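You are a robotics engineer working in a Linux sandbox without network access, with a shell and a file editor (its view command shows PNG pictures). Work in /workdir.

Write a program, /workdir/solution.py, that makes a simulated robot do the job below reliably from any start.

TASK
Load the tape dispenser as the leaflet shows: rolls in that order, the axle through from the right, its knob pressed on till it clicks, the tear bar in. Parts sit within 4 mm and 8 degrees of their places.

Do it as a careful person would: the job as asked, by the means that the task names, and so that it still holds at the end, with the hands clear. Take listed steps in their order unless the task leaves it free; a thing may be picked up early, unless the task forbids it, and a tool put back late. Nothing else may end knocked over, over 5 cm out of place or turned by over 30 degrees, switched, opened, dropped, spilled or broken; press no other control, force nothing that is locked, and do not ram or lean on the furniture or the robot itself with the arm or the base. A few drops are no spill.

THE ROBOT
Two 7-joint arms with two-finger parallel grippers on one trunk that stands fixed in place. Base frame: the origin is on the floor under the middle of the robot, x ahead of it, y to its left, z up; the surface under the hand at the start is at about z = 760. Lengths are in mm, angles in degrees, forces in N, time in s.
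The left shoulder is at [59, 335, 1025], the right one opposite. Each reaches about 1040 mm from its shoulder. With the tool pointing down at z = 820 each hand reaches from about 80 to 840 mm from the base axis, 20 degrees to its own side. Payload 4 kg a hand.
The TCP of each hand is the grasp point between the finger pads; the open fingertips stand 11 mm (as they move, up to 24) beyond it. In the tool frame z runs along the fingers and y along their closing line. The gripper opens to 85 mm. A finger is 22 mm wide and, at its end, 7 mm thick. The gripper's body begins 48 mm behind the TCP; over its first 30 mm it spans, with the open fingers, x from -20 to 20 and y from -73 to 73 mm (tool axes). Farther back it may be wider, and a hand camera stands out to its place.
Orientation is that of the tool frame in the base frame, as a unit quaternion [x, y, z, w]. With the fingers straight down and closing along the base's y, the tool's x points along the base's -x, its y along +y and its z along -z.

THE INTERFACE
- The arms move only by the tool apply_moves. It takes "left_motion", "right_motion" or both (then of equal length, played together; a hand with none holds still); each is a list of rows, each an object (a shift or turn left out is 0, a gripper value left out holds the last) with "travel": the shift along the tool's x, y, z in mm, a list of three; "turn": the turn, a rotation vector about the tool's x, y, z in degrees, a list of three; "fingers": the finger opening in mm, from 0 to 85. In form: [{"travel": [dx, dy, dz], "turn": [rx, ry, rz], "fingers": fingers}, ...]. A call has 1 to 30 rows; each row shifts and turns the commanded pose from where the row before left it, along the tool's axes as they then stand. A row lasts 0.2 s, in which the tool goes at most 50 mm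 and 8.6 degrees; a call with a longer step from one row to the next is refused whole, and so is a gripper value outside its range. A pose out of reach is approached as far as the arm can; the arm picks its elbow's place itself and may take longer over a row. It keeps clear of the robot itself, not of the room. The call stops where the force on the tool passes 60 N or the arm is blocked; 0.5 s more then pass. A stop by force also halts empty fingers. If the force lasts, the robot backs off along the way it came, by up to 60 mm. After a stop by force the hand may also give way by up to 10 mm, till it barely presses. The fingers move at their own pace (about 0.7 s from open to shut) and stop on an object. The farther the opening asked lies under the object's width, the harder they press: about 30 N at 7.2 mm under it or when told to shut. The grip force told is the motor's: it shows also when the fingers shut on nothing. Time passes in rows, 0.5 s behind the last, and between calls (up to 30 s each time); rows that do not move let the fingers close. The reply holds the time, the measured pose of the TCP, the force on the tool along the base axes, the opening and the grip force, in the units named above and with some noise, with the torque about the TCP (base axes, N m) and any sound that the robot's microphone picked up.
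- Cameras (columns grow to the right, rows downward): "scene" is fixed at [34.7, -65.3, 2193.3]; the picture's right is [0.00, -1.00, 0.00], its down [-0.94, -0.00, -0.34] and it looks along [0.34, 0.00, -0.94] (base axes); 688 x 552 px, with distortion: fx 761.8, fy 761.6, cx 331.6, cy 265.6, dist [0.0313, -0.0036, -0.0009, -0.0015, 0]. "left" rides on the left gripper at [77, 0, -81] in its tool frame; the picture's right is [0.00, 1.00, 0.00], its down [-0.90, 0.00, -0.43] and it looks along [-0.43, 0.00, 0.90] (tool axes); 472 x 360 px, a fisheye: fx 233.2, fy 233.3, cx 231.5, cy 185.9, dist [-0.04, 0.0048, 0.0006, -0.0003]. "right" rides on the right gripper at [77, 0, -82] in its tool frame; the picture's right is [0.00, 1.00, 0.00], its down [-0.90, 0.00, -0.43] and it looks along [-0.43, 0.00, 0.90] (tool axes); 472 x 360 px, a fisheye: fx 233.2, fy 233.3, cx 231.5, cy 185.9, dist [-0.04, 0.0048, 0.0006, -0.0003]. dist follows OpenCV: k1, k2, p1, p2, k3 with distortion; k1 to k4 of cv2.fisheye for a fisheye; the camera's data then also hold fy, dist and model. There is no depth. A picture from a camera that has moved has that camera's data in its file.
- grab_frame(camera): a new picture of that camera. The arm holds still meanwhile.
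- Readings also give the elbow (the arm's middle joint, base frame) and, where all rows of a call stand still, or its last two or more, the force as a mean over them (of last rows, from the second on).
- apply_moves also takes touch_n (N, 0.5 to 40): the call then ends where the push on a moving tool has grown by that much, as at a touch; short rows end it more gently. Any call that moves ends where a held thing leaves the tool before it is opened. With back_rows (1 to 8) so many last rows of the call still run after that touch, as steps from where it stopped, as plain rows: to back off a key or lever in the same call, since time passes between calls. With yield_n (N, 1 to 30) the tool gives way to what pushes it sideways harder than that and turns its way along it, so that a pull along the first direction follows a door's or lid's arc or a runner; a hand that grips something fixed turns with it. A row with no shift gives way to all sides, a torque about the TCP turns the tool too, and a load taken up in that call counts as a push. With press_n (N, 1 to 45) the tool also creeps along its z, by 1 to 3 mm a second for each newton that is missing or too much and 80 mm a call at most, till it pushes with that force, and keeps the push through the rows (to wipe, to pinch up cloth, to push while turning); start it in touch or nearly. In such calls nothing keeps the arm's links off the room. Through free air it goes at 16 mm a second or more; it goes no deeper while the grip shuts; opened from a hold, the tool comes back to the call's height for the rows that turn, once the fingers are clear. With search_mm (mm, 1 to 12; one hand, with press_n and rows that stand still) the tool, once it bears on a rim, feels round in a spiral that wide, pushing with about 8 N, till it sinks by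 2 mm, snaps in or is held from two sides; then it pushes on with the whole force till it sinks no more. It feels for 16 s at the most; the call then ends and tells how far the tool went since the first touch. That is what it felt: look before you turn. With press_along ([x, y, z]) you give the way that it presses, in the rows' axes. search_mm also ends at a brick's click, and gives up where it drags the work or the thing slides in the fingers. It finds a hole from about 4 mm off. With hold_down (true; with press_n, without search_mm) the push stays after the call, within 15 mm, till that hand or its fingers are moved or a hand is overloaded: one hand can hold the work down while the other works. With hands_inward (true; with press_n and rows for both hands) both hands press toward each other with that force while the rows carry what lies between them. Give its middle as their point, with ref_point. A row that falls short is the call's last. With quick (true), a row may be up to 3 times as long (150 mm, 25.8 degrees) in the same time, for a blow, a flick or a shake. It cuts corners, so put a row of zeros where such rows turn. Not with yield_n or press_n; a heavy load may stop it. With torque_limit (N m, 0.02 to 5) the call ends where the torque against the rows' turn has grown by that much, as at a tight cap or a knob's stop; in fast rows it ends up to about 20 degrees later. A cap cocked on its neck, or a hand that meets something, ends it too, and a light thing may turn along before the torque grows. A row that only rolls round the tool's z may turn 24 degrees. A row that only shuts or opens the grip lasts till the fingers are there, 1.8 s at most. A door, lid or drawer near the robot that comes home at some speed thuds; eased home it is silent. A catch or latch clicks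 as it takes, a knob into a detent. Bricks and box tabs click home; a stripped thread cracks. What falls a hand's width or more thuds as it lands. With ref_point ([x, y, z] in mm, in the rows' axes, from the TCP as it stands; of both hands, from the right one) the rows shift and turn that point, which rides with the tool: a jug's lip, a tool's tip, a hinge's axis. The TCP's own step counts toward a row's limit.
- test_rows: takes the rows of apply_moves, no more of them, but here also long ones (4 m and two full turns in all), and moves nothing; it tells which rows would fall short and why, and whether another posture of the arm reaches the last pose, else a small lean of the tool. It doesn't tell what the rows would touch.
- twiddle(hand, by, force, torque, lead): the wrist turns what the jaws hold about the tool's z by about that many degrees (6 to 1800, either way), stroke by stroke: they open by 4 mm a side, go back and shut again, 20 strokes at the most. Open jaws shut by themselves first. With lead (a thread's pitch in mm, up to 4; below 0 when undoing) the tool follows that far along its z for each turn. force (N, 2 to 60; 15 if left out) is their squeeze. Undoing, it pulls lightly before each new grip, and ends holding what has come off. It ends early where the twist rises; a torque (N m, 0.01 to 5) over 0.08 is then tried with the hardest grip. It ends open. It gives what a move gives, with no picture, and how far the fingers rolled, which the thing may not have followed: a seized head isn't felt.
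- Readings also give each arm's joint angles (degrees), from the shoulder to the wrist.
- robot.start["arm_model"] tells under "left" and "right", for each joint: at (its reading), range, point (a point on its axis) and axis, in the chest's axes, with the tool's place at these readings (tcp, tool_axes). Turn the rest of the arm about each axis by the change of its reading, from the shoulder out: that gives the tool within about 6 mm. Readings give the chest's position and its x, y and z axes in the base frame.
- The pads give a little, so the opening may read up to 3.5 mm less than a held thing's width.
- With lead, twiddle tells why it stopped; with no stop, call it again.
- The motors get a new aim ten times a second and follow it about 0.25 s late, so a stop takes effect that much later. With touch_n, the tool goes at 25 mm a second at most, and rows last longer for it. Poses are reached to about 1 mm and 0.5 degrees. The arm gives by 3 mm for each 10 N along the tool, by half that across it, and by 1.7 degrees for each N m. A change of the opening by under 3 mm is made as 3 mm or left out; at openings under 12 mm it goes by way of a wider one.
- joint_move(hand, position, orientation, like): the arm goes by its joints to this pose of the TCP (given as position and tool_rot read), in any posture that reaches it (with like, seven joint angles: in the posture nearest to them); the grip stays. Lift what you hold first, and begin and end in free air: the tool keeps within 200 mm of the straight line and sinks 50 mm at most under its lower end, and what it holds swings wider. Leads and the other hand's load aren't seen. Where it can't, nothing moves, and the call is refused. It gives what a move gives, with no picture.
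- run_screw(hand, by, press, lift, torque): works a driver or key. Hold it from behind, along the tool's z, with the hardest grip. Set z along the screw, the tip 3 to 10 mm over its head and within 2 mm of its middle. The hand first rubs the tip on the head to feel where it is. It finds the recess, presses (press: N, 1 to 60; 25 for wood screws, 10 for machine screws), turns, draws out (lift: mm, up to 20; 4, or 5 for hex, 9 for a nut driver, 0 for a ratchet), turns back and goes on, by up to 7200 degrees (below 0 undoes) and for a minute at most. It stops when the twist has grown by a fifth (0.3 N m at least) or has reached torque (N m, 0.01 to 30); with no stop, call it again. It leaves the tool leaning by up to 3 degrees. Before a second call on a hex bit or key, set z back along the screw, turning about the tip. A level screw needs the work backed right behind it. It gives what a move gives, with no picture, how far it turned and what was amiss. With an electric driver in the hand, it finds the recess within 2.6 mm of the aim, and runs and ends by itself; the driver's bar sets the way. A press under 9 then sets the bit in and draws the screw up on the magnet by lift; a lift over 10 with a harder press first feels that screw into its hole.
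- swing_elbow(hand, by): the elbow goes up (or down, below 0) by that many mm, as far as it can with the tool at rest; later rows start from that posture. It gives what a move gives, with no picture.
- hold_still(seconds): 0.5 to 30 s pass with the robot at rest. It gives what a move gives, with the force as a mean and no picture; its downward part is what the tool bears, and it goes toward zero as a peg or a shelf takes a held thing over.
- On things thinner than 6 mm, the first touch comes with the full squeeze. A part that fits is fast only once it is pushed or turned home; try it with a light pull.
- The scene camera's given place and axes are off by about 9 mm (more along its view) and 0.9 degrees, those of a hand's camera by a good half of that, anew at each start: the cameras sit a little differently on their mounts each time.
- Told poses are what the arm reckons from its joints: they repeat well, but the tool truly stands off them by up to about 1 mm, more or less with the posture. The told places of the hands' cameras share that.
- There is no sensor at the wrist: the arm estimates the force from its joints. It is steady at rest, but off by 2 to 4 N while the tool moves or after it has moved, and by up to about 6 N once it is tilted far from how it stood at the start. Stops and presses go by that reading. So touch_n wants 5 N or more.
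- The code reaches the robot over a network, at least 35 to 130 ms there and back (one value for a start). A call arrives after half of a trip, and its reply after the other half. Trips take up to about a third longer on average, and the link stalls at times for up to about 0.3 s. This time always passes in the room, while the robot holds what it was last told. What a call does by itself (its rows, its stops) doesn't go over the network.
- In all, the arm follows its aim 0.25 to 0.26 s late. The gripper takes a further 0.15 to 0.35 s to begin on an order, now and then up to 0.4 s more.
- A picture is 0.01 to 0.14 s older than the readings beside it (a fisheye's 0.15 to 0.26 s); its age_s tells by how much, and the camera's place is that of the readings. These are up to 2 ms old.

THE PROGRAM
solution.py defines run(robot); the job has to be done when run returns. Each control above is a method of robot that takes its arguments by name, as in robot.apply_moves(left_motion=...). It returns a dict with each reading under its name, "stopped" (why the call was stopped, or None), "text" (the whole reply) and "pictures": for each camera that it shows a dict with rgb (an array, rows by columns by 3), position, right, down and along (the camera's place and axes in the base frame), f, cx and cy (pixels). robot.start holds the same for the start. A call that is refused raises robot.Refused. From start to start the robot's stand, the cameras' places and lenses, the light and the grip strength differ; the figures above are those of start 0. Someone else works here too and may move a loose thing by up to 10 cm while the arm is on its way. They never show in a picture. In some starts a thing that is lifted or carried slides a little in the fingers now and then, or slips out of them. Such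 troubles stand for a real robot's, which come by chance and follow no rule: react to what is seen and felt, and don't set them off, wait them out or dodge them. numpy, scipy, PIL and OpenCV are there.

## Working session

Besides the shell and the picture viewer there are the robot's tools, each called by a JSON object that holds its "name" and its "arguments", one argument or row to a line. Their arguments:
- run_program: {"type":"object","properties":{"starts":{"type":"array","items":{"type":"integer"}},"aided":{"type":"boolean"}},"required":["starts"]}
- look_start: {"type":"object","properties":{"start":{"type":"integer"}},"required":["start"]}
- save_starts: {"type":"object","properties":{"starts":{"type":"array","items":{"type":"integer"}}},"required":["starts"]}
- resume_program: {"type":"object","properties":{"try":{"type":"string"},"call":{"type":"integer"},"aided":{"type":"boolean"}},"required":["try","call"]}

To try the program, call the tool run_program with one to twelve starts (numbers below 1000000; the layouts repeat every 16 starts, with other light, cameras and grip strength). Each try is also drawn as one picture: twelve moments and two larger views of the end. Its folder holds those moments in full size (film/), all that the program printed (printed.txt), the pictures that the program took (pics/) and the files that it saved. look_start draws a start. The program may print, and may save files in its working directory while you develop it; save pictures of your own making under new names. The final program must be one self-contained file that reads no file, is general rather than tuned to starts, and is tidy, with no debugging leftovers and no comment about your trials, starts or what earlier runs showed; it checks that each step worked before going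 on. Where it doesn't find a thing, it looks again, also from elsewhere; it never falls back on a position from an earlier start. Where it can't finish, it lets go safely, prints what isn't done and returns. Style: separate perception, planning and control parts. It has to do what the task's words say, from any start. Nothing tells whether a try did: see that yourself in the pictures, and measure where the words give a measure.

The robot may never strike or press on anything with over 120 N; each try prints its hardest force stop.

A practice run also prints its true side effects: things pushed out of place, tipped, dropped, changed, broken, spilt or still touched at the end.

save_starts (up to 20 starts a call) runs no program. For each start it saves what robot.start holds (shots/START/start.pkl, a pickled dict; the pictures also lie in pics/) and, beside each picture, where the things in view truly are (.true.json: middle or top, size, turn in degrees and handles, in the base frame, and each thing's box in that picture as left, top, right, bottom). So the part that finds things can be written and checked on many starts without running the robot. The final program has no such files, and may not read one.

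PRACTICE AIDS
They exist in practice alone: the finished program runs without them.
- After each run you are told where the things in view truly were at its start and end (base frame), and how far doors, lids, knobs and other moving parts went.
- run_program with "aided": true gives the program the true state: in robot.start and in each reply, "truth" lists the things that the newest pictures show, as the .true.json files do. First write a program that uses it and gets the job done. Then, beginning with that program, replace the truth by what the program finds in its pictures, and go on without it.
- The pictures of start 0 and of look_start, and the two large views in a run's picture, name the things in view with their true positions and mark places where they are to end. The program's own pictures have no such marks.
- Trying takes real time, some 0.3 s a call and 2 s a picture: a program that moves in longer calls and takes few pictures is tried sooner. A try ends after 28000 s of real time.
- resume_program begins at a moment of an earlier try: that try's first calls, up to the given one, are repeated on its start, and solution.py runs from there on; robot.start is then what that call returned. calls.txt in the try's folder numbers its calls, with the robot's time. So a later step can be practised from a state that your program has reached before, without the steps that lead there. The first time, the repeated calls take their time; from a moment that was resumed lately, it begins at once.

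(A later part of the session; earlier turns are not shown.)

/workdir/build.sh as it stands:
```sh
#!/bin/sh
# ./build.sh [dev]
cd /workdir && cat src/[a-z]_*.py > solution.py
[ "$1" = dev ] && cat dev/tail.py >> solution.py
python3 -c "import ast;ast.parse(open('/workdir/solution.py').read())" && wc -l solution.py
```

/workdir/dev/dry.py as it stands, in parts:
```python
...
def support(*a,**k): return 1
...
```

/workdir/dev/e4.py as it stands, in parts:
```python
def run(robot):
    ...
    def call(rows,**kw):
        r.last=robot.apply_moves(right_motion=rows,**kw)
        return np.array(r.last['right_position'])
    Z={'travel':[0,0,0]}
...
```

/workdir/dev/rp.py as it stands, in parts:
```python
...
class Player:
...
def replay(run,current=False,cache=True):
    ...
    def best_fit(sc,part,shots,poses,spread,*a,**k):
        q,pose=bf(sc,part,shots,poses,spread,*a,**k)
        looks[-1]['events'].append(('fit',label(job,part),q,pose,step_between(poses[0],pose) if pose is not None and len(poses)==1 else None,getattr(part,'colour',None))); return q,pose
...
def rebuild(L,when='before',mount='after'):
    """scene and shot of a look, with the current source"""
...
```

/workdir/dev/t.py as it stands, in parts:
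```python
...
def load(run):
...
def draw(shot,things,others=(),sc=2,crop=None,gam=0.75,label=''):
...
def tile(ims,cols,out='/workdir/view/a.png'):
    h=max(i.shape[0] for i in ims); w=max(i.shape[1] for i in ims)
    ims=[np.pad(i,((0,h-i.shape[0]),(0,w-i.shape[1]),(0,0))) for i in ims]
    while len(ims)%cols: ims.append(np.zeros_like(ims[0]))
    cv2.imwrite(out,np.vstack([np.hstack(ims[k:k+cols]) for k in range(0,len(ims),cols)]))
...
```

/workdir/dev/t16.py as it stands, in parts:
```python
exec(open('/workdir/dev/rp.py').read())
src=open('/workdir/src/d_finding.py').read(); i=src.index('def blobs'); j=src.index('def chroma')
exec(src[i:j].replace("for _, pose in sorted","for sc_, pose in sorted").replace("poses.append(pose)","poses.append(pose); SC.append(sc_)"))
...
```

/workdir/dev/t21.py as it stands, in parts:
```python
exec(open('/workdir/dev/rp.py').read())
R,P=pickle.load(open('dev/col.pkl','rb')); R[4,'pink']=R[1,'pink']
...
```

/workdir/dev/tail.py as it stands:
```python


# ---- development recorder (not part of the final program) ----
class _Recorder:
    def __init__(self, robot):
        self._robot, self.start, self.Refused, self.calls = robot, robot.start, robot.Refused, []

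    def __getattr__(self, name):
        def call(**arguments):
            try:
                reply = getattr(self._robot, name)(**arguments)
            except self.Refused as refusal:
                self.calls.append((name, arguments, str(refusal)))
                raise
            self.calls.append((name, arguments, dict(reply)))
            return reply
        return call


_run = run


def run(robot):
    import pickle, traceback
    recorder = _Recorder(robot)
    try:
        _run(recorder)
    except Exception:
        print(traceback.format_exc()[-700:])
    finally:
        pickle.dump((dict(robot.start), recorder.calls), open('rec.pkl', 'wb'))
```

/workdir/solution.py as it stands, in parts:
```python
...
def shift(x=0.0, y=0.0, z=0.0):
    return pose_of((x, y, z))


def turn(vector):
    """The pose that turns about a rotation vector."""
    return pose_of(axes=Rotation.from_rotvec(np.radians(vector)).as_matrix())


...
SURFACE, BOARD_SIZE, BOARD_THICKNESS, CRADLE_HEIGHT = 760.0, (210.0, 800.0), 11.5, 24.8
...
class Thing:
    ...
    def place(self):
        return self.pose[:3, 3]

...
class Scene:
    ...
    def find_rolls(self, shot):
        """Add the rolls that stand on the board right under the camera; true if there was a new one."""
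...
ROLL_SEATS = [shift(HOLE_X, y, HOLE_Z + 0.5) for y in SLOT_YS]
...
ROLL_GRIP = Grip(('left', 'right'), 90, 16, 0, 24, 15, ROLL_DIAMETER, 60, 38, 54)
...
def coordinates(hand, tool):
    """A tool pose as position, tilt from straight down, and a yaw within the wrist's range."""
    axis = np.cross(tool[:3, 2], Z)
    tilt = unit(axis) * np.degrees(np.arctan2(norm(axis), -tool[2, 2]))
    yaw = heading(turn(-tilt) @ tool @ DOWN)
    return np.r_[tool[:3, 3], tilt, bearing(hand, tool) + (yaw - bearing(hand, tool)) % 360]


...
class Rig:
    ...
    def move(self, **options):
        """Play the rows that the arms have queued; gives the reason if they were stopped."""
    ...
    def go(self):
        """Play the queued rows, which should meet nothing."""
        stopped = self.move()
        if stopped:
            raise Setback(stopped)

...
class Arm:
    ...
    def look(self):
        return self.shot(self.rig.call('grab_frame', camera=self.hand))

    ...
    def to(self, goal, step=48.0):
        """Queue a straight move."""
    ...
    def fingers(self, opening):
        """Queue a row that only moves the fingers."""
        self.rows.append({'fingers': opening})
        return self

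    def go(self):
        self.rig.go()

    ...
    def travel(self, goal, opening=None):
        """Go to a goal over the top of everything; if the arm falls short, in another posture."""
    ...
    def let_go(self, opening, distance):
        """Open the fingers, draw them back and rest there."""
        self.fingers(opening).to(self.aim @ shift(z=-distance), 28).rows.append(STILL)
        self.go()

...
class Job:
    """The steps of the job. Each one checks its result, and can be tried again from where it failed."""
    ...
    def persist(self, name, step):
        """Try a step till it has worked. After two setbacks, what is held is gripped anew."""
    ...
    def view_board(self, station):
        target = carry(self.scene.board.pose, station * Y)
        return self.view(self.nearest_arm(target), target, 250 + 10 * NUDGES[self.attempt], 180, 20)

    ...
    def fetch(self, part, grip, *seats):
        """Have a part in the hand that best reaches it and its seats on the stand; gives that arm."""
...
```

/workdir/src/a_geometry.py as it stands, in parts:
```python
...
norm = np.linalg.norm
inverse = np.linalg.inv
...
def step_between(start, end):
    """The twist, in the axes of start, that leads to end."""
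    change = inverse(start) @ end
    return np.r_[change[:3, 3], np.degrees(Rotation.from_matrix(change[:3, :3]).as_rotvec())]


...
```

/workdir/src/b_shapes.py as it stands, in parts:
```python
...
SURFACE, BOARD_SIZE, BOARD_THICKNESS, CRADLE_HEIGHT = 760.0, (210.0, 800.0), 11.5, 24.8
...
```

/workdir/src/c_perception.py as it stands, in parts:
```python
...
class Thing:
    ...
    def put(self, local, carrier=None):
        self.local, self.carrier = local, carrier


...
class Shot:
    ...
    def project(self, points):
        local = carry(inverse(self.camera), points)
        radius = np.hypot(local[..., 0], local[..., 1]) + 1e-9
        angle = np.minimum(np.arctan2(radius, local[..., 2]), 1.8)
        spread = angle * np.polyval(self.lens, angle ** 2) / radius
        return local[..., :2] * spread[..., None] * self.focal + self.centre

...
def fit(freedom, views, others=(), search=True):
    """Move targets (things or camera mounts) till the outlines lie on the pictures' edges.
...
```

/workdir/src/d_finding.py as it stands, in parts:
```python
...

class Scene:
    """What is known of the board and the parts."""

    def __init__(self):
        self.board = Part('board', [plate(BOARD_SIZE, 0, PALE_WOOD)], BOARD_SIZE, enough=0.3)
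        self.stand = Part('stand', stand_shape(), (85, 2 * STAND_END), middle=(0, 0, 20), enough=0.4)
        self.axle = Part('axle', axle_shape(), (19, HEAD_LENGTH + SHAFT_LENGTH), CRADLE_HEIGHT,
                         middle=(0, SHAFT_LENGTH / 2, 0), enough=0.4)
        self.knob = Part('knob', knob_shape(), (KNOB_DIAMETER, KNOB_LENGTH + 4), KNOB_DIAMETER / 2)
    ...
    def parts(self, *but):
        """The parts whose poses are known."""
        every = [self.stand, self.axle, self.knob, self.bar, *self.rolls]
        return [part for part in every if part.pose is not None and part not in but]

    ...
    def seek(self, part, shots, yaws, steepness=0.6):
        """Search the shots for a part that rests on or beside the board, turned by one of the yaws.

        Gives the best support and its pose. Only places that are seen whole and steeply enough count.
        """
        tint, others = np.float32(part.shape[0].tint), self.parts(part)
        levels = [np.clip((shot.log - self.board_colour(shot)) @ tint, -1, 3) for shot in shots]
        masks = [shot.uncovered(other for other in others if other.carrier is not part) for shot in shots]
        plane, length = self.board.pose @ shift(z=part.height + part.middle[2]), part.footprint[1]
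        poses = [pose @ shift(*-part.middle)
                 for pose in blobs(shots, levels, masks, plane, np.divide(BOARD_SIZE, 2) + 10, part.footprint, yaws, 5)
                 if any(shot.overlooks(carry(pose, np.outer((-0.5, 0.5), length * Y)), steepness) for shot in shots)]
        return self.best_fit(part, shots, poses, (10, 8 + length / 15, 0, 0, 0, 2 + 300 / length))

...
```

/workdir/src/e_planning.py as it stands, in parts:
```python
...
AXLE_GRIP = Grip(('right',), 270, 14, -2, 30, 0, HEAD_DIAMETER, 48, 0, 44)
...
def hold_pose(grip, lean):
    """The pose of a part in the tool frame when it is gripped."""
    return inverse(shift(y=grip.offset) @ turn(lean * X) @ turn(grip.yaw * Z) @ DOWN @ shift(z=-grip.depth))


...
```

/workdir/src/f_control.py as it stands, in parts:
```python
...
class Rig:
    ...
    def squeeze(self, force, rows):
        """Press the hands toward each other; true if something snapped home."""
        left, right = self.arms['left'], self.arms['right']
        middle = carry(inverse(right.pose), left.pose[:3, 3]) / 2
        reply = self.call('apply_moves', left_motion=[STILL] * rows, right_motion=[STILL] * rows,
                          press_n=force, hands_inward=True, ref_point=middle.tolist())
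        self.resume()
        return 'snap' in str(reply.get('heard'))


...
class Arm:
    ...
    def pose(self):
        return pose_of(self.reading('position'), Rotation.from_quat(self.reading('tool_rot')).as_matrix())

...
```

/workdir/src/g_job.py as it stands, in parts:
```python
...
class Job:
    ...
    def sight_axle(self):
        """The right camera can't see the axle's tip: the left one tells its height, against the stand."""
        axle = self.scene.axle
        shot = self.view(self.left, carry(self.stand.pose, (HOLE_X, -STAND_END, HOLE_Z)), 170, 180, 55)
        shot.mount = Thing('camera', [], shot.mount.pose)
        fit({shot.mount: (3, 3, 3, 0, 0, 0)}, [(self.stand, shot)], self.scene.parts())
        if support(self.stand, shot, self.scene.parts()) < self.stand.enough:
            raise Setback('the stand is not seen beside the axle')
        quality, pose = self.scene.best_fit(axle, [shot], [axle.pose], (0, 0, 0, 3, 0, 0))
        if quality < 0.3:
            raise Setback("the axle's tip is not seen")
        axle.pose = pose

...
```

```bash
cd /workdir && cat > dev/t22.py <<'E'
exec(open('/workdir/dev/rp.py').read())
ims=[]
for k in (16,17,18,19,20,21,22,23,25,26,27):
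    Ls=[L for L in replay(f'013_start{k}') if L['stack'].startswith('view<sight')]
    L=Ls[0]; sc,s,by=rebuild(L); m0=s.mount.pose.copy(); q0=support(sc.stand,s,sc.parts())
    fit({s.mount: (3, 3, 3, 0, 0, 0)}, [(sc.stand, s)], sc.parts())
    q,p=sc.best_fit(sc.axle,[s],[sc.axle.pose],(0,0,0,3,0,0))
    print(k,round(q0,2),round(support(sc.stand,s,sc.parts()),2),step_between(m0,s.mount.pose)[:3].round(1),round(q,2),step_between(sc.axle.pose,p)[3].round(2), 'net',step_between(hold_pose(AXLE_GRIP,0),sc.axle.local@inverse(sc.axle.pose)@p).round(1))
    sc.axle.pose=p
    if k in (16,17,19,23): ims.append(draw(s,[sc.stand,sc.axle],sc.parts(),sc=2,label=str(k)))
tile(ims,2)
E
python3 dev/t22.py
```

```text
16 0.38 0.51 [-0.9 -0.5 -1.2] 0.58 0.99 net [ 0.   0.1  0.  -0.1  0.   0.4]
17 0.27 0.38 [-0.4  0.9 -1.9] 0.53 0.43 net [-0.   0.4 -0.  -0.9  0.   0. ]
18 0.46 0.61 [ 0.6 -1.   0.4] 0.55 -0.17 net [ 0.   0.9  0.  -1.4 -0.   0.4]
19 0.34 0.36 [ 0.4 -1.5 -9. ] 0.38 4.14 net [0.  1.8 0.  3.5 0.  0.7]
20 0.33 0.47 [-0.2 -1.3 -1.7] 0.56 0.49 net [-0.   0.5 -0.  -1.1  0.   0.1]
21 0.46 0.55 [-0.5 -0.3 -1.6] 0.52 0.51 net [ 0.   0.4 -0.  -0.3 -0.   0.3]
22 0.39 0.48 [-0.9 -0.2 -0.6] 0.54 0.34 net [ 0.  -0.5 -0.  -0.4 -0.   0.3]
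23 0.39 0.5 [ 0.3 -1.2 -0.3] 0.57 0.05 net [-0.  -0.3  0.  -0.5  0.  -0.7]
25 0.27 0.47 [-0.9 -1.5 -1.9] 0.38 -4.54 net [-0.   0.1 -0.  -1.1  0.  -0.3]
26 0.39 0.41 [-0.   0.2 -0.7] 0.56 0.81 net [0.  0.2 0.  0.4 0.  0.5]
27 0.37 0.55 [-0.8 -1.4 -1.7] 0.48 2.76 net [0.  0.  0.  1.4 0.  0.6]
```

View /workdir/view/a.png

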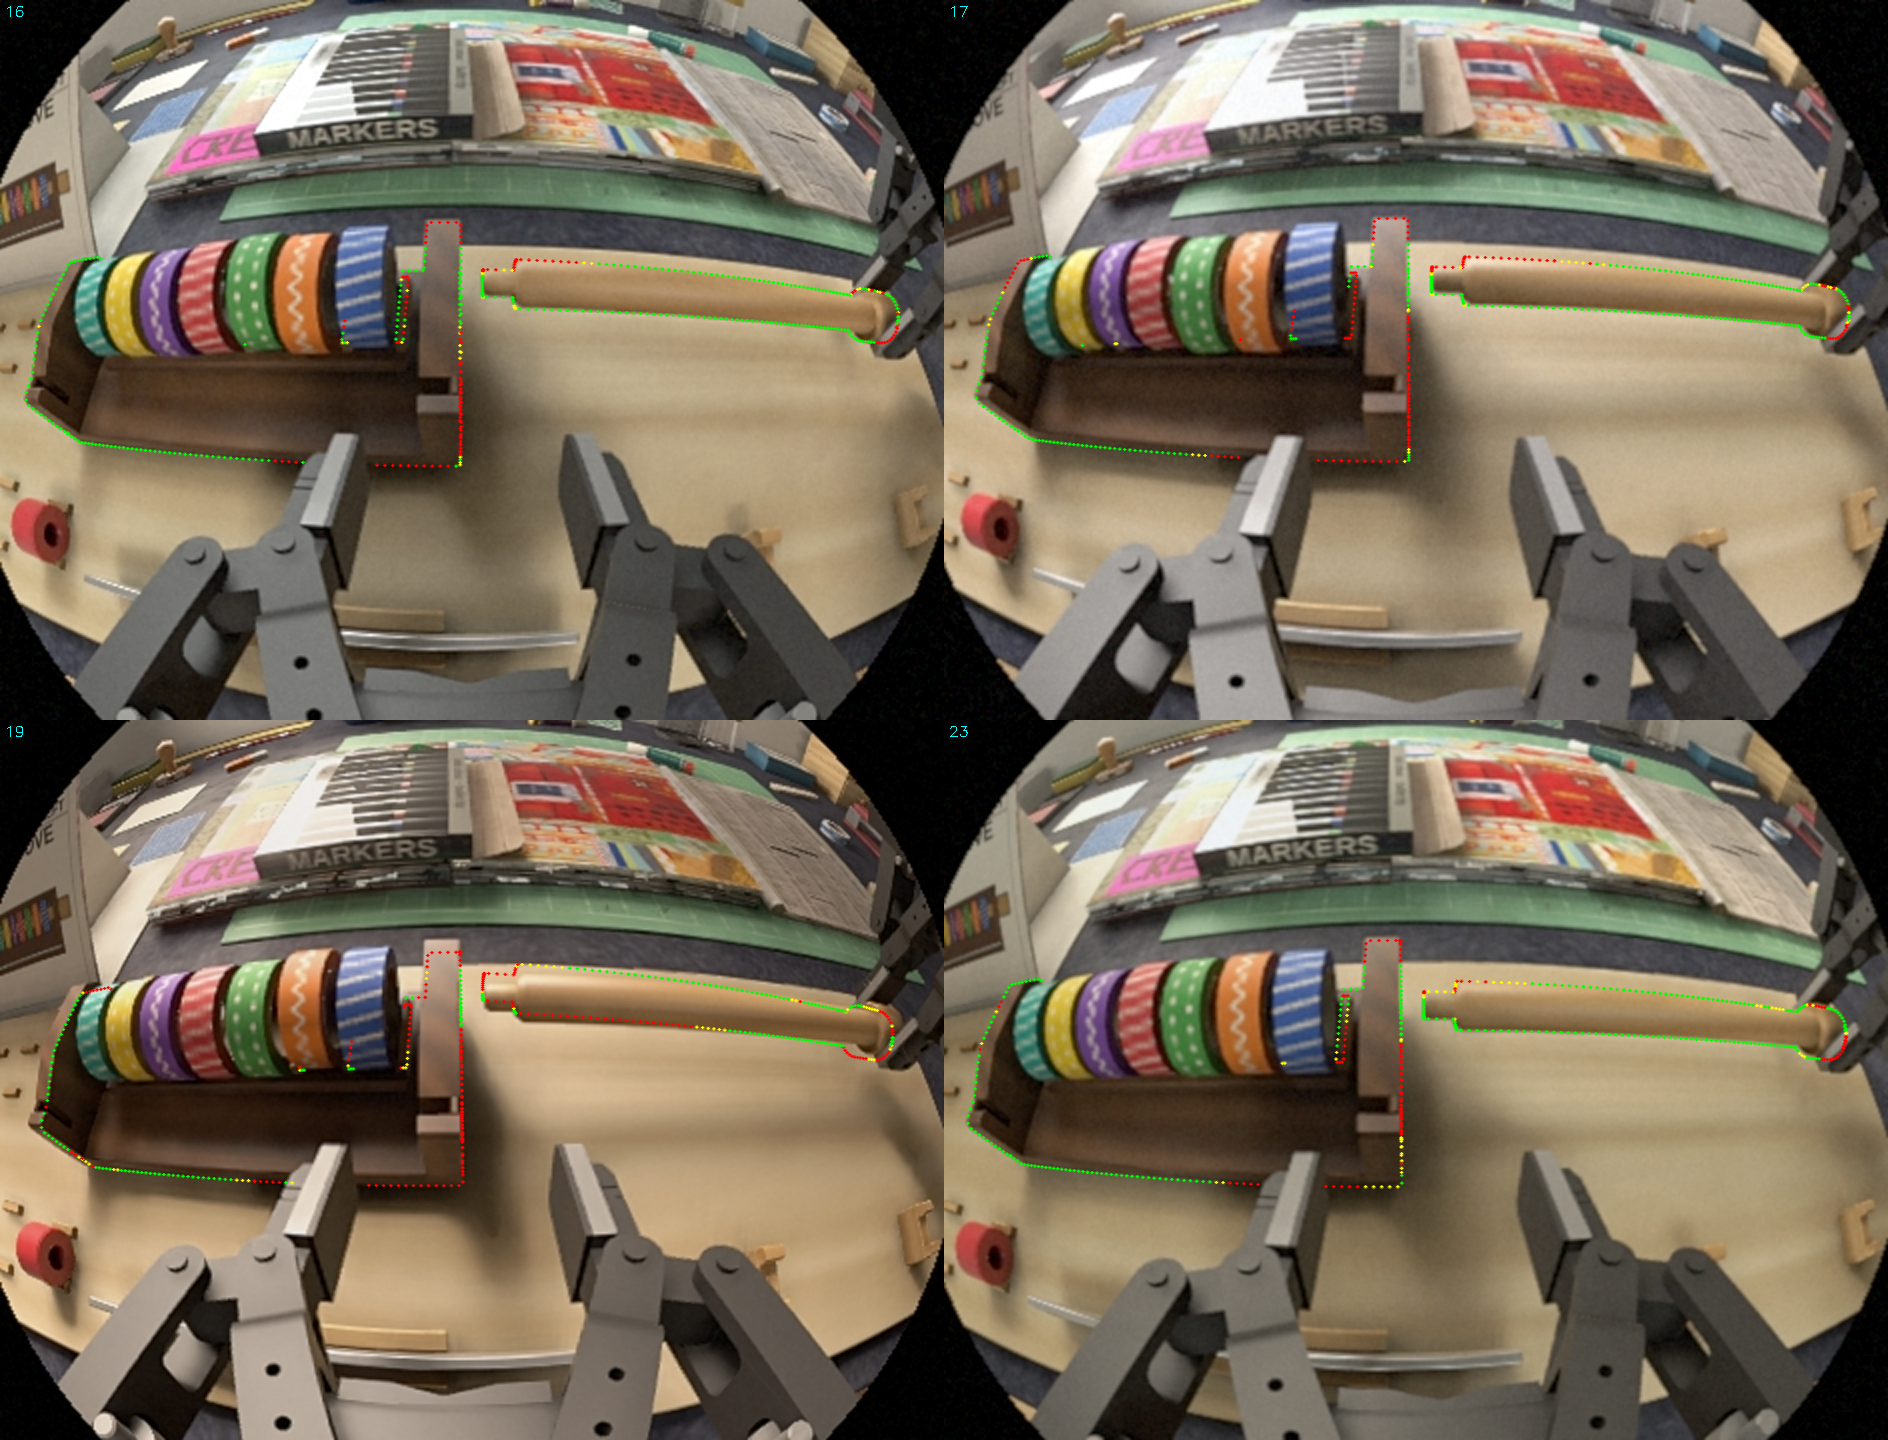

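```bash
cd /workdir && cat > dev/t23.py <<'E'
exec(open('/workdir/dev/rp.py').read())
Ls=replay('013_start24'); ims=[]
for i in (22,23,25):
    sc,s,by=rebuild(Ls[i]); im=draw(s,[],sc=4); c=(s.project(np.array([731.,42,784]))*4).astype(int); ims.append(im[max(c[1]-300,0):c[1]+300,max(c[0]-300,0):c[0]+300])
tile(ims,3)
st,calls=pickle.load(open('runs/013_start24/rec.pkl','rb'))
for i in (74,75,76):
    n,a,r=calls[i]; print(i+1,n,{k:v for k,v in a.items() if 'motion' not in k},[x.get('travel',x) for x in a.get('right_motion',[])][:6],r['t'],r['right_position'],r['right_width'],r['right_grip_force'],r.get('heard'),r['stopped'])
E
python3 dev/t23.py; for k in 16 18 20 21 22 23 25 26 27; do grep "confirm<insert_bar" -B1 runs/013_start$k/trace.txt | sed 's/.*insert_bar | //' | tr '\n' '=' | cut -c1-250; echo; done; grep -h "hunt" runs/013_start{16,18,20,21,22,23,25,26}/trace.txt | sed 's/.* | \(.*\) \[.*/\1/' | sort | tr '\n' ';'
```

```text
75 apply_moves {'touch_n': 8} [[-0.0, -0.0, 4.4], [-0.0, -0.0, 4.5], [-0.0, -0.0, 4.4], [-0.0, -0.0, 4.5], [-0.0, -0.0, 4.4], [-0.0, -0.0, 4.5]] 137.5 [719.7, -4.5, 809.1] 60.5 0.0 None None
76 apply_moves {} [{'fingers': 38}] 139.5 [719.5, -4.0, 810.1] 44.6 21.6 None None
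77 apply_moves {} [[0.0, -5.6, -26.3], [0.0, -5.6, -26.2], [0.0, -5.5, -26.3], [45.3, 0.5, -0.1], [45.2, 0.4, -0.1], [45.3, 0.4, -0.1]] 141.2 [719.8, -52.6, 890.6] 38.2 0.0 None stopped in row 5 (right hand): the held thing left the tool; the commanded pose is now the measured one
tear bar 0.79 [-0.0, -0.0, -0.0] | stand 0.67 [0.3, 0.1, -0.1] | #166 7  r:d[0.1, -0.7, 0.4] F[-1, -1, 3]=stand 0.72 [0.1, 0.3, 0.1] | tear bar 0.80 [0.2, -0.5, -0.2]=

tear bar 0.83 [-0.0, -0.0, -0.0] | stand 0.70 [-0.1, -0.0, -0.0] | #166 7  r:d[-0.1, 0.4, 0.6] F[0, -1, 2]=stand 0.74 [0.2, -0.3, -0.2] | tear bar 0.72 [-0.2, 0.3, 0.2]=

tear bar 0.84 [-0.0, 0.1, -0.0] | stand 0.71 [0.2, -0.0, 0.1] | #167 7  r:d[-0.1, 0.1, 1.1] F[0, 1, 2]=stand 0.75 [-0.2, -0.2, 0.0] | tear bar 0.74 [-0.1, 0.3, 0.0]=

tear bar 0.85 [0.0, -0.1, 0.0] | stand 0.69 [0.1, -0.0, 0.1] | #165 7  r:d[0.1, 0.5, 1.0] F[0, 0, 2]=stand 0.70 [0.4, 0.5, -0.0] | tear bar 0.72 [-0.3, 0.3, 0.0]=

tear bar 0.88 [0.0, 0.0, 0.0] | stand 0.69 [0.1, -0.4, -0.0] | #165 7  r:d[-0.1, -0.4, 1.1] F[1, -1, 4]=stand 0.61 [0.4, 0.4, 0.1] | tear bar 0.77 [-0.1, -0.3, -0.2]=

tear bar 0.74 [0.0, 0.0, 0.0] | stand 0.71 [0.1, 0.0, 0.0] | #164 7  r:d[-0.2, -0.2, 1.3] F[1, -2, 1]=stand 0.74 [0.0, 0.2, 0.0] | tear bar 0.77 [-0.4, 0.2, -0.0]=

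tear bar 0.77 [0.0, 0.0, 0.0] | stand 0.67 [0.0, -0.2, -0.0] | #170 7  r:d[0.6, 0.4, 1.3] F[-2, 1, 0]=stand 0.75 [-0.1, 0.1, -0.1] | tear bar 0.70 [0.4, 0.7, 0.2]=

tear bar 0.69 [0.0, 0.0, 0.0] | stand 0.69 [0.3, 0.2, 0.1] | #181 7  r:d[0.1, 0.1, 1.0] F[1, -3, 3]=stand 0.71 [0.2, -0.2, 0.0] | tear bar 0.70 [-0.0, 0.5, -0.1]=

tear bar 0.73 [0.0, 0.1, 0.0] | stand 0.67 [0.2, -0.4, 0.0] | #211 7  r:d[-0.4, 0.1, 1.0] F[-1, 2, 2]=stand 0.69 [0.9, 0.6, 0.1] | tear bar 0.72 [0.1, 0.3, -0.2]=

axle 0.55;axle 0.56;axle 0.58;axle 0.61;axle 0.63;axle 0.64;axle 0.65;axle 0.67;knob 0.76;knob 0.77;knob 0.78;knob 0.78;knob 0.79;knob 0.79;knob 0.80;knob 0.81;tear bar 0.25;tear bar 0.31;tear bar 0.40;tear bar 0.45;tear bar 0.48;tear bar 0.52;tear bar 0.56;tear bar 0.56;tear bar 0.57;tear bar 0.58;tear bar 0.58;tear bar 0.61;tear bar 0.62;tear bar 0.63;tear bar 0.63;tear bar 0.66;tear bar 0.67;tear bar 0.67;
```

View /workdir/view/a.png

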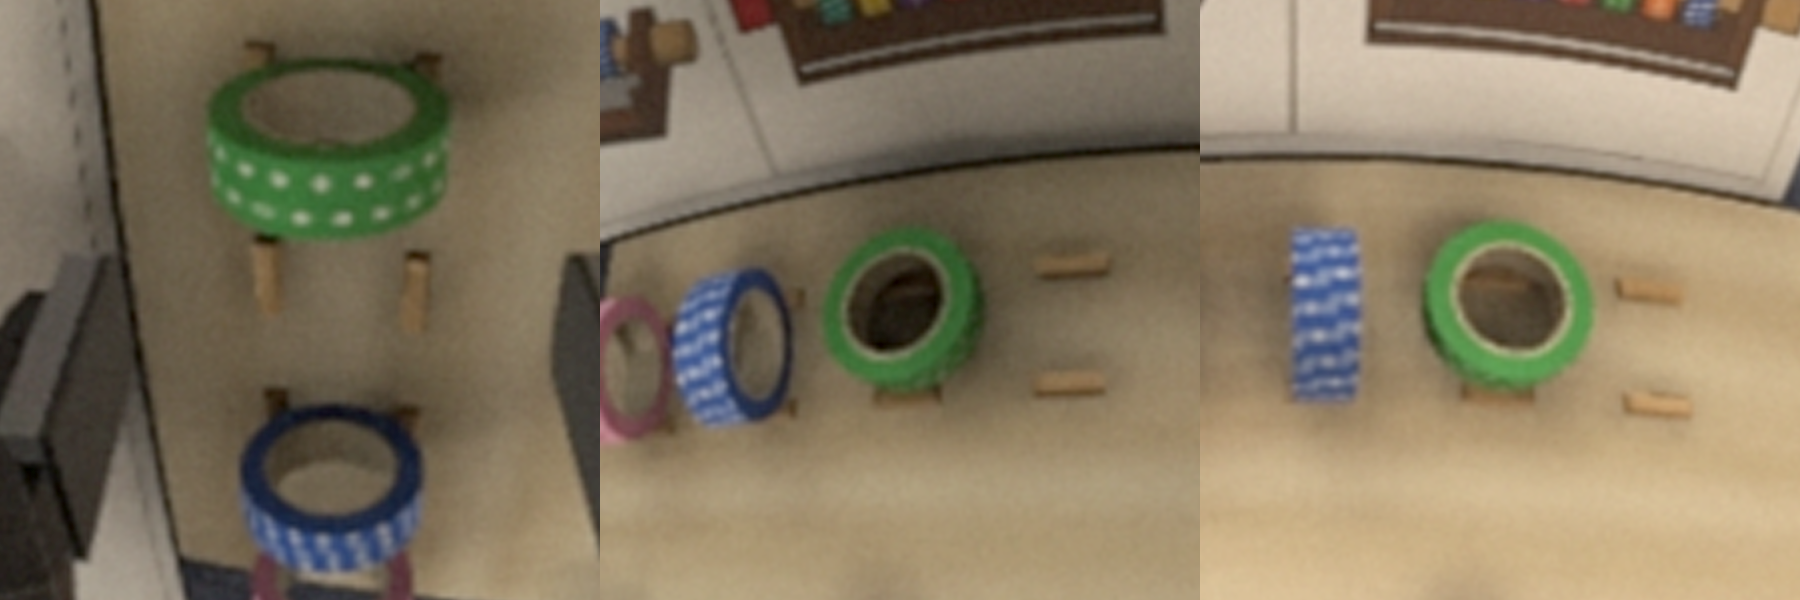

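```bash
cd /workdir && cp solution.py dev/sol013.py && cat > dev/e8.py <<'E'

def run(robot):
    from PIL import Image
    job = Job(robot)
    job.persist('s', job.find_stand)
    sc = job.scene
    sc.find_rolls(job.view_board(200))
    roll = min(sc.rolls, key=lambda r: r.place[0] + r.place[1])
    arm = job.fetch(roll, ROLL_GRIP._replace(hands=('left',), lean=0), ROLL_SEATS[0])
    for taker, giver in ((job.right, job.left),):
        pass
    # the left hand holds it the usual way; the right one takes it along its axis, and gives it back
    side = 1
    meet = shift(520, 0, SURFACE + 160) @ turn(-45 * side * X) @ turn(90 * (side + 1) * Z)
    T = meet @ inverse(hold_pose(ROLL_GRIP, 0))
    opts = [meet @ turn(s * 90 * Y) @ inverse(hold_pose(ROLL_GRIP, lean)) for s in (1, -1) for lean in (90, -90)]
    opts = [g for g in opts if g[:3, 2] @ meet[:3, 1] < -0.9]
    G = min(opts, key=lambda g: abs(coordinates('right', g)[6] - 180))
    print(coordinates('left', T).round(), coordinates('right', G).round())
    def say(t):
        r = job.rig.readings
        print(t, r['t'], r['stopped'], step_between(job.left.pose, T).round(1), step_between(job.right.pose, G).round(1), r['left_width'], r['right_width'], r['left_wrist_force'], r['right_wrist_force'])
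    try:
        job.left.travel(T); say('T')
        job.right.travel(G @ shift(z=-70), 60); say('G0')
        job.right.look()
        job.right.to(G, 15); print(job.rig.move()); say('G'); print(job.rig.readings['text'][:300])
        job.right.look(); job.left.look()
        job.right.fingers(38).go(); say('shut')
        job.left.let_go(54, 70); say('left off')
        job.left.look()
        job.left.to(T, 15); print(job.rig.move()); say('T again')
        job.left.fingers(38).go(); say('shut')
        job.right.let_go(54, 70); say('right off')
        job.left.look()
    except Setback as s:
        print('setback', s); say('x')
E
./build.sh && cat dev/e8.py dev/tail.py >> solution.py
```

```text
1403 solution.py
```

{"name": "run_program", "arguments": {
  "starts": [0]
}}

```text
start 0: the program ran to its end; ended at 75 s after 36 calls; force stops 0; side effects: roll yellow is still touched; picture: runs/014_start0/film.png
truly, at the start (base frame, mm): teal tape roll middle [623.0, 144.0, 794.0], turned 0.0 degrees; yellow tape roll middle [513.0, 48.0, 794.0], turned 0.0 degrees; purple tape roll middle [513.0, 96.0, 794.0], turned 0.0 degrees; red tape roll middle [513.0, 192.0, 794.0], turned 0.0 degrees; green tape roll middle [623.0, 96.0, 794.0], turned 0.0 degrees; orange tape roll middle [513.0, 144.0, 794.0], turned 0.0 degrees; blue tape roll middle [623.0, 192.0, 794.0], turned 0.0 degrees; wooden axle middle [513.0, -390.0, 796.0], turned 0.0 degrees; tear bar middle [500.0, -150.0, 783.0], turned -90.0 degrees; red axle knob middle [514.0, -10.0, 785.0], turned 180.0 degrees; black tape roll middle [513.0, 240.0, 794.0], turned 0.0 degrees; pink tape roll middle [623.0, 240.0, 794.0], turned 0.0 degrees; tape project board middle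 [575.0, -130.0, 776.0], turned -90.0 degrees; tape stand middle [607.0, -110.0, 799.0], turned -90.0 degrees; tape dispenser leaflet middle [782.0, 250.0, 893.0], turned -90.0 degrees; green marker middle [775.0, -140.0, 789.0], turned -179.0 degrees
truly, at the end (base frame, mm): teal tape roll middle [623.0, 144.0, 794.0], turned 0.0 degrees; yellow tape roll middle [520.0, 0.0, 919.0], turned -95.0 degrees; purple tape roll middle [513.0, 96.0, 794.0], turned 0.0 degrees; red tape roll middle [513.0, 192.0, 794.0], turned 0.0 degrees; green tape roll middle [623.0, 96.0, 794.0], turned 0.0 degrees; orange tape roll middle [513.0, 144.0, 794.0], turned 0.0 degrees; blue tape roll middle [623.0, 192.0, 794.0], turned 0.0 degrees; wooden axle middle [513.0, -390.0, 796.0], turned 0.0 degrees; tear bar middle [500.0, -150.0, 783.0], turned -90.0 degrees; red axle knob middle [514.0, -10.0, 785.0], turned 180.0 degrees; tape stand middle [607.0, -110.0, 799.0], turned -90.0 degrees; tape project board middle [575.0, -130.0, 776.0], turned -90.0 degrees; black tape roll middle [513.0, 240.0, 794.0], turned 0.0 degrees; pink tape roll middle [623.0, 240.0, 794.0], turned 0.0 degrees; green marker middle [775.0, -140.0, 789.0], turned -179.0 degrees; blue marker middle [793.0, -139.0, 790.0], turned 0.0 degrees
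[520.  11. 931. -45.   0.   0. 270.] [520. -11. 931.  45.   0.  -0. 180.]
T 59.6 None [-0.8 -0.4 -0.1  0.1  0.2  0.1] [-318.8 -118.7   69.3   35.2  -35.3  -84.9] 45.3 85.2 [2.8, 0.5, 1.5] [0.7, -0.6, -0.4]
G0 64.5 None [-0.5 -0.4 -0.1  0.1  0.2  0.1] [ 0.2 -0.  69.2  0.1  0.1  0.2] 45.3 60.3 [2.2, 0.8, 2.9] [2.7, -1.5, -0.1]
None
G 66.2 None [-0.4 -0.4 -0.   0.1  0.2  0.1] [ 0.5 -0.4  0.7  0.1  0.2  0.2] 45.3 60.3 [2.2, 0.7, 2.9] [1.6, 0.1, -0.5]
t: 66.2
left_position: [520.4, 11.6, 931.0]
left_tool_rot: [0.652, 0.654, -0.271, 0.272]
left_wrist_force: [2.2, 0.7, 2.9]
left_torque: [0.05, -0.3, -0.29]
left_width: 45.3
left_grip_force: 23.8
left_joint angles: [37.0, 39.8, 39.2, 99.6, -76.6, 73.3, -52.4]
left_elbow: [281.9, 171.0, 1345.9]
right_
shut 67.8 None [-0.6 -0.4 -0.   0.1  0.2  0.1] [ 0.4 -0.6  0.8  0.1  0.1  0.2] 45.3 45.3 [2.3, 0.7, 3.0] [1.6, 0.3, -0.6]
left off 69.8 None [ 0.4 -0.3 70.8  0.2  0.2  0.1] [ 0.5 -0.5  0.8  0.1  0.1  0.2] 54.0 45.3 [2.1, 0.4, 1.2] [1.0, -1.1, -0.9]
None
T again 71.4 None [ 0.6  0.7 -0.4  0.1  0.2  0.1] [ 0.5 -0.6  0.8  0.1  0.1  0.2] 54.0 45.3 [2.2, -0.1, 1.6] [0.7, -1.0, -0.8]
shut 72.8 None [ 0.6 -0.2  0.2  0.2  0.2  0.1] [ 0.6 -0.6  0.7  0.1  0.2  0.2] 45.3 45.3 [2.3, -0.6, 1.7] [0.8, -1.5, -1.0]
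right off 74.8 None [0.6 0.  0.  0.1 0.2 0.1] [ 0.5 -0.2 71.   0.1  0.1  0.2] 45.3 54.3 [1.8, -0.4, 1.3] [3.2, -1.1, -0.4]
```

```bash
cd /workdir && python3 - <<'E'
import pickle
s=pickle.load(open('shots/0/start.pkl','rb'))
m=s['arm_model']['left']; print([j['range'] for j in (m['joints'] if isinstance(m,dict) and 'joints' in m else [])] or str(m)[:600])
E
cat > dev/t24.py <<'E'
exec(open('/workdir/dev/rp.py').read())
src=open('/workdir/src/d_finding.py').read()
exec(src[src.index('class Scene'):].replace("np.divide(BOARD_SIZE, 2) + 10, part","np.divide(BOARD_SIZE, 2) - 14, part"))
T=[];F=[]
for k in (16,18,20,21,22,23,25,26,27):
    for L in replay(f'013_start{k}'):
        if 'hunt<fetch<insert_bar' in L['stack']:
            sc,s,by=rebuild(L); sc.bar.put(None); q,p=sc.seek(sc.bar,[s],range(-12,13,4))
            if p is not None: (T if norm((inverse(sc.board.pose)@p)[:2,3]-(-75,-20))<7 else F).append(round(q,2))
print(np.sort(T),np.sort(F))
for k in (16,17,18,19,20,21,22,23,25,26,27):
    L=[L for L in replay(f'013_start{k}') if L['stack'].startswith('view<sight')][0]; sc,s,by=rebuild(L); m0=s.mount.pose.copy(); out=[]
    for refit in (0,1):
        if refit: fit({s.mount: (1.5, 1.5, 1.5, 0, 0, 0)}, [(sc.stand, s)], sc.parts(),search=False)
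        tool=sc.axle.carrier.pose; h=step_between(hold_pose(AXLE_GRIP,0),sc.axle.local)
        q,p=sc.best_fit(sc.axle,[s],[sc.axle.pose@turn(d*X) for d in (0,-4,4,-8,8)],(0,0,0,3,0,0))
        out.append((round(q,2),step_between(tool@hold_pose(AXLE_GRIP,0),p)[3].round(1)))
    print(k,'right cam',h.round(1),np.array(out).ravel(),step_between(m0,s.mount.pose)[:3].round(1))
E
python3 dev/t24.py
```

```text
{'at': [-14.4, 26.25, -45.68, 79.65, 18.67, 81.77, 149.03], 'range': [[-175.0, 175.0], [-126.0, 126.0], [-175.0, 175.0], [2.0, 145.0], [-175.0, 175.0], [-117.0, 117.0], [-175.0, 175.0]], 'point': [[60.0, 330.0, -128.4], [58.7, 335.2, 0.0], [147.2, 364.5, 188.7], [234.5, 382.3, 379.4], [408.6, 270.9, 351.6], [498.4, 216.9, 336.5], [498.4, 216.8, 169.0]], 'axis': [[0.0, 0.0, -1.0], [-0.2486, 0.9686, 0.0], [0.4284, 0.1099, 0.8969], [0.4479, 0.8362, -0.3164], [0.849, -0.5088, -0.1429], [0.5141, 0.8577, 0.0004], [0.0005, 0.0002, -1.0]], 'slides': [False, False, False, False, False, False, False], '
[0.42 0.46 0.52 0.52 0.55 0.56 0.56 0.57 0.58 0.58 0.61 0.62 0.63 0.63 0.66 0.67 0.67] [0.21 0.27 0.28 0.29 0.32 0.56]
16 right cam [ 0.   0.1  0.  -1.   0.   0.4] [ 0.51 -0.5   0.58 -0.1 ] [-0.9 -0.4 -1.1]
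17 right cam [-0.   0.4 -0.  -1.3  0.   0. ] [ 0.57 -0.5   0.53 -0.9 ] [-0.4  0.9 -1.7]
18 right cam [ 0.   0.9  0.  -1.2 -0.   0.4] [ 0.5  -1.9   0.55 -1.4 ] [ 0.6 -1.   0.4]
19 right cam [ 0.   1.8  0.  -0.7  0.   0.7] [0.49 0.5  0.44 0.6 ] [ 0.6  0.  -1. ]
20 right cam [-0.   0.5 -0.  -1.6  0.   0.1] [ 0.49 -2.2   0.56 -1.1 ] [-0.3 -1.3 -1.6]
21 right cam [ 0.   0.4 -0.  -0.8 -0.   0.3] [ 0.49 -0.6   0.52 -0.3 ] [-0.5 -0.3 -1.5]
22 right cam [ 0.  -0.5 -0.  -0.7 -0.   0.3] [ 0.5  -0.5   0.54 -0.4 ] [-0.9 -0.2 -0.5]
23 right cam [-0.  -0.3  0.  -0.5  0.  -0.7] [ 0.6  -1.3   0.58 -0.5 ] [ 0.3 -1.2 -0.3]
25 right cam [-0.   0.1 -0.   3.4 -0.  -0.3] [ 0.47 -2.2   0.39 -1.1 ] [-0.8 -1.4 -1.8]
26 right cam [ 0.   0.2  0.  -0.4  0.   0.5] [0.55 0.5  0.55 0.4 ] [-0.   0.2 -0.6]
27 right cam [ 0.   0.   0.  -1.4 -0.   0.6] [0.38 0.4  0.48 1.4 ] [-0.8 -1.3 -1.6]
```

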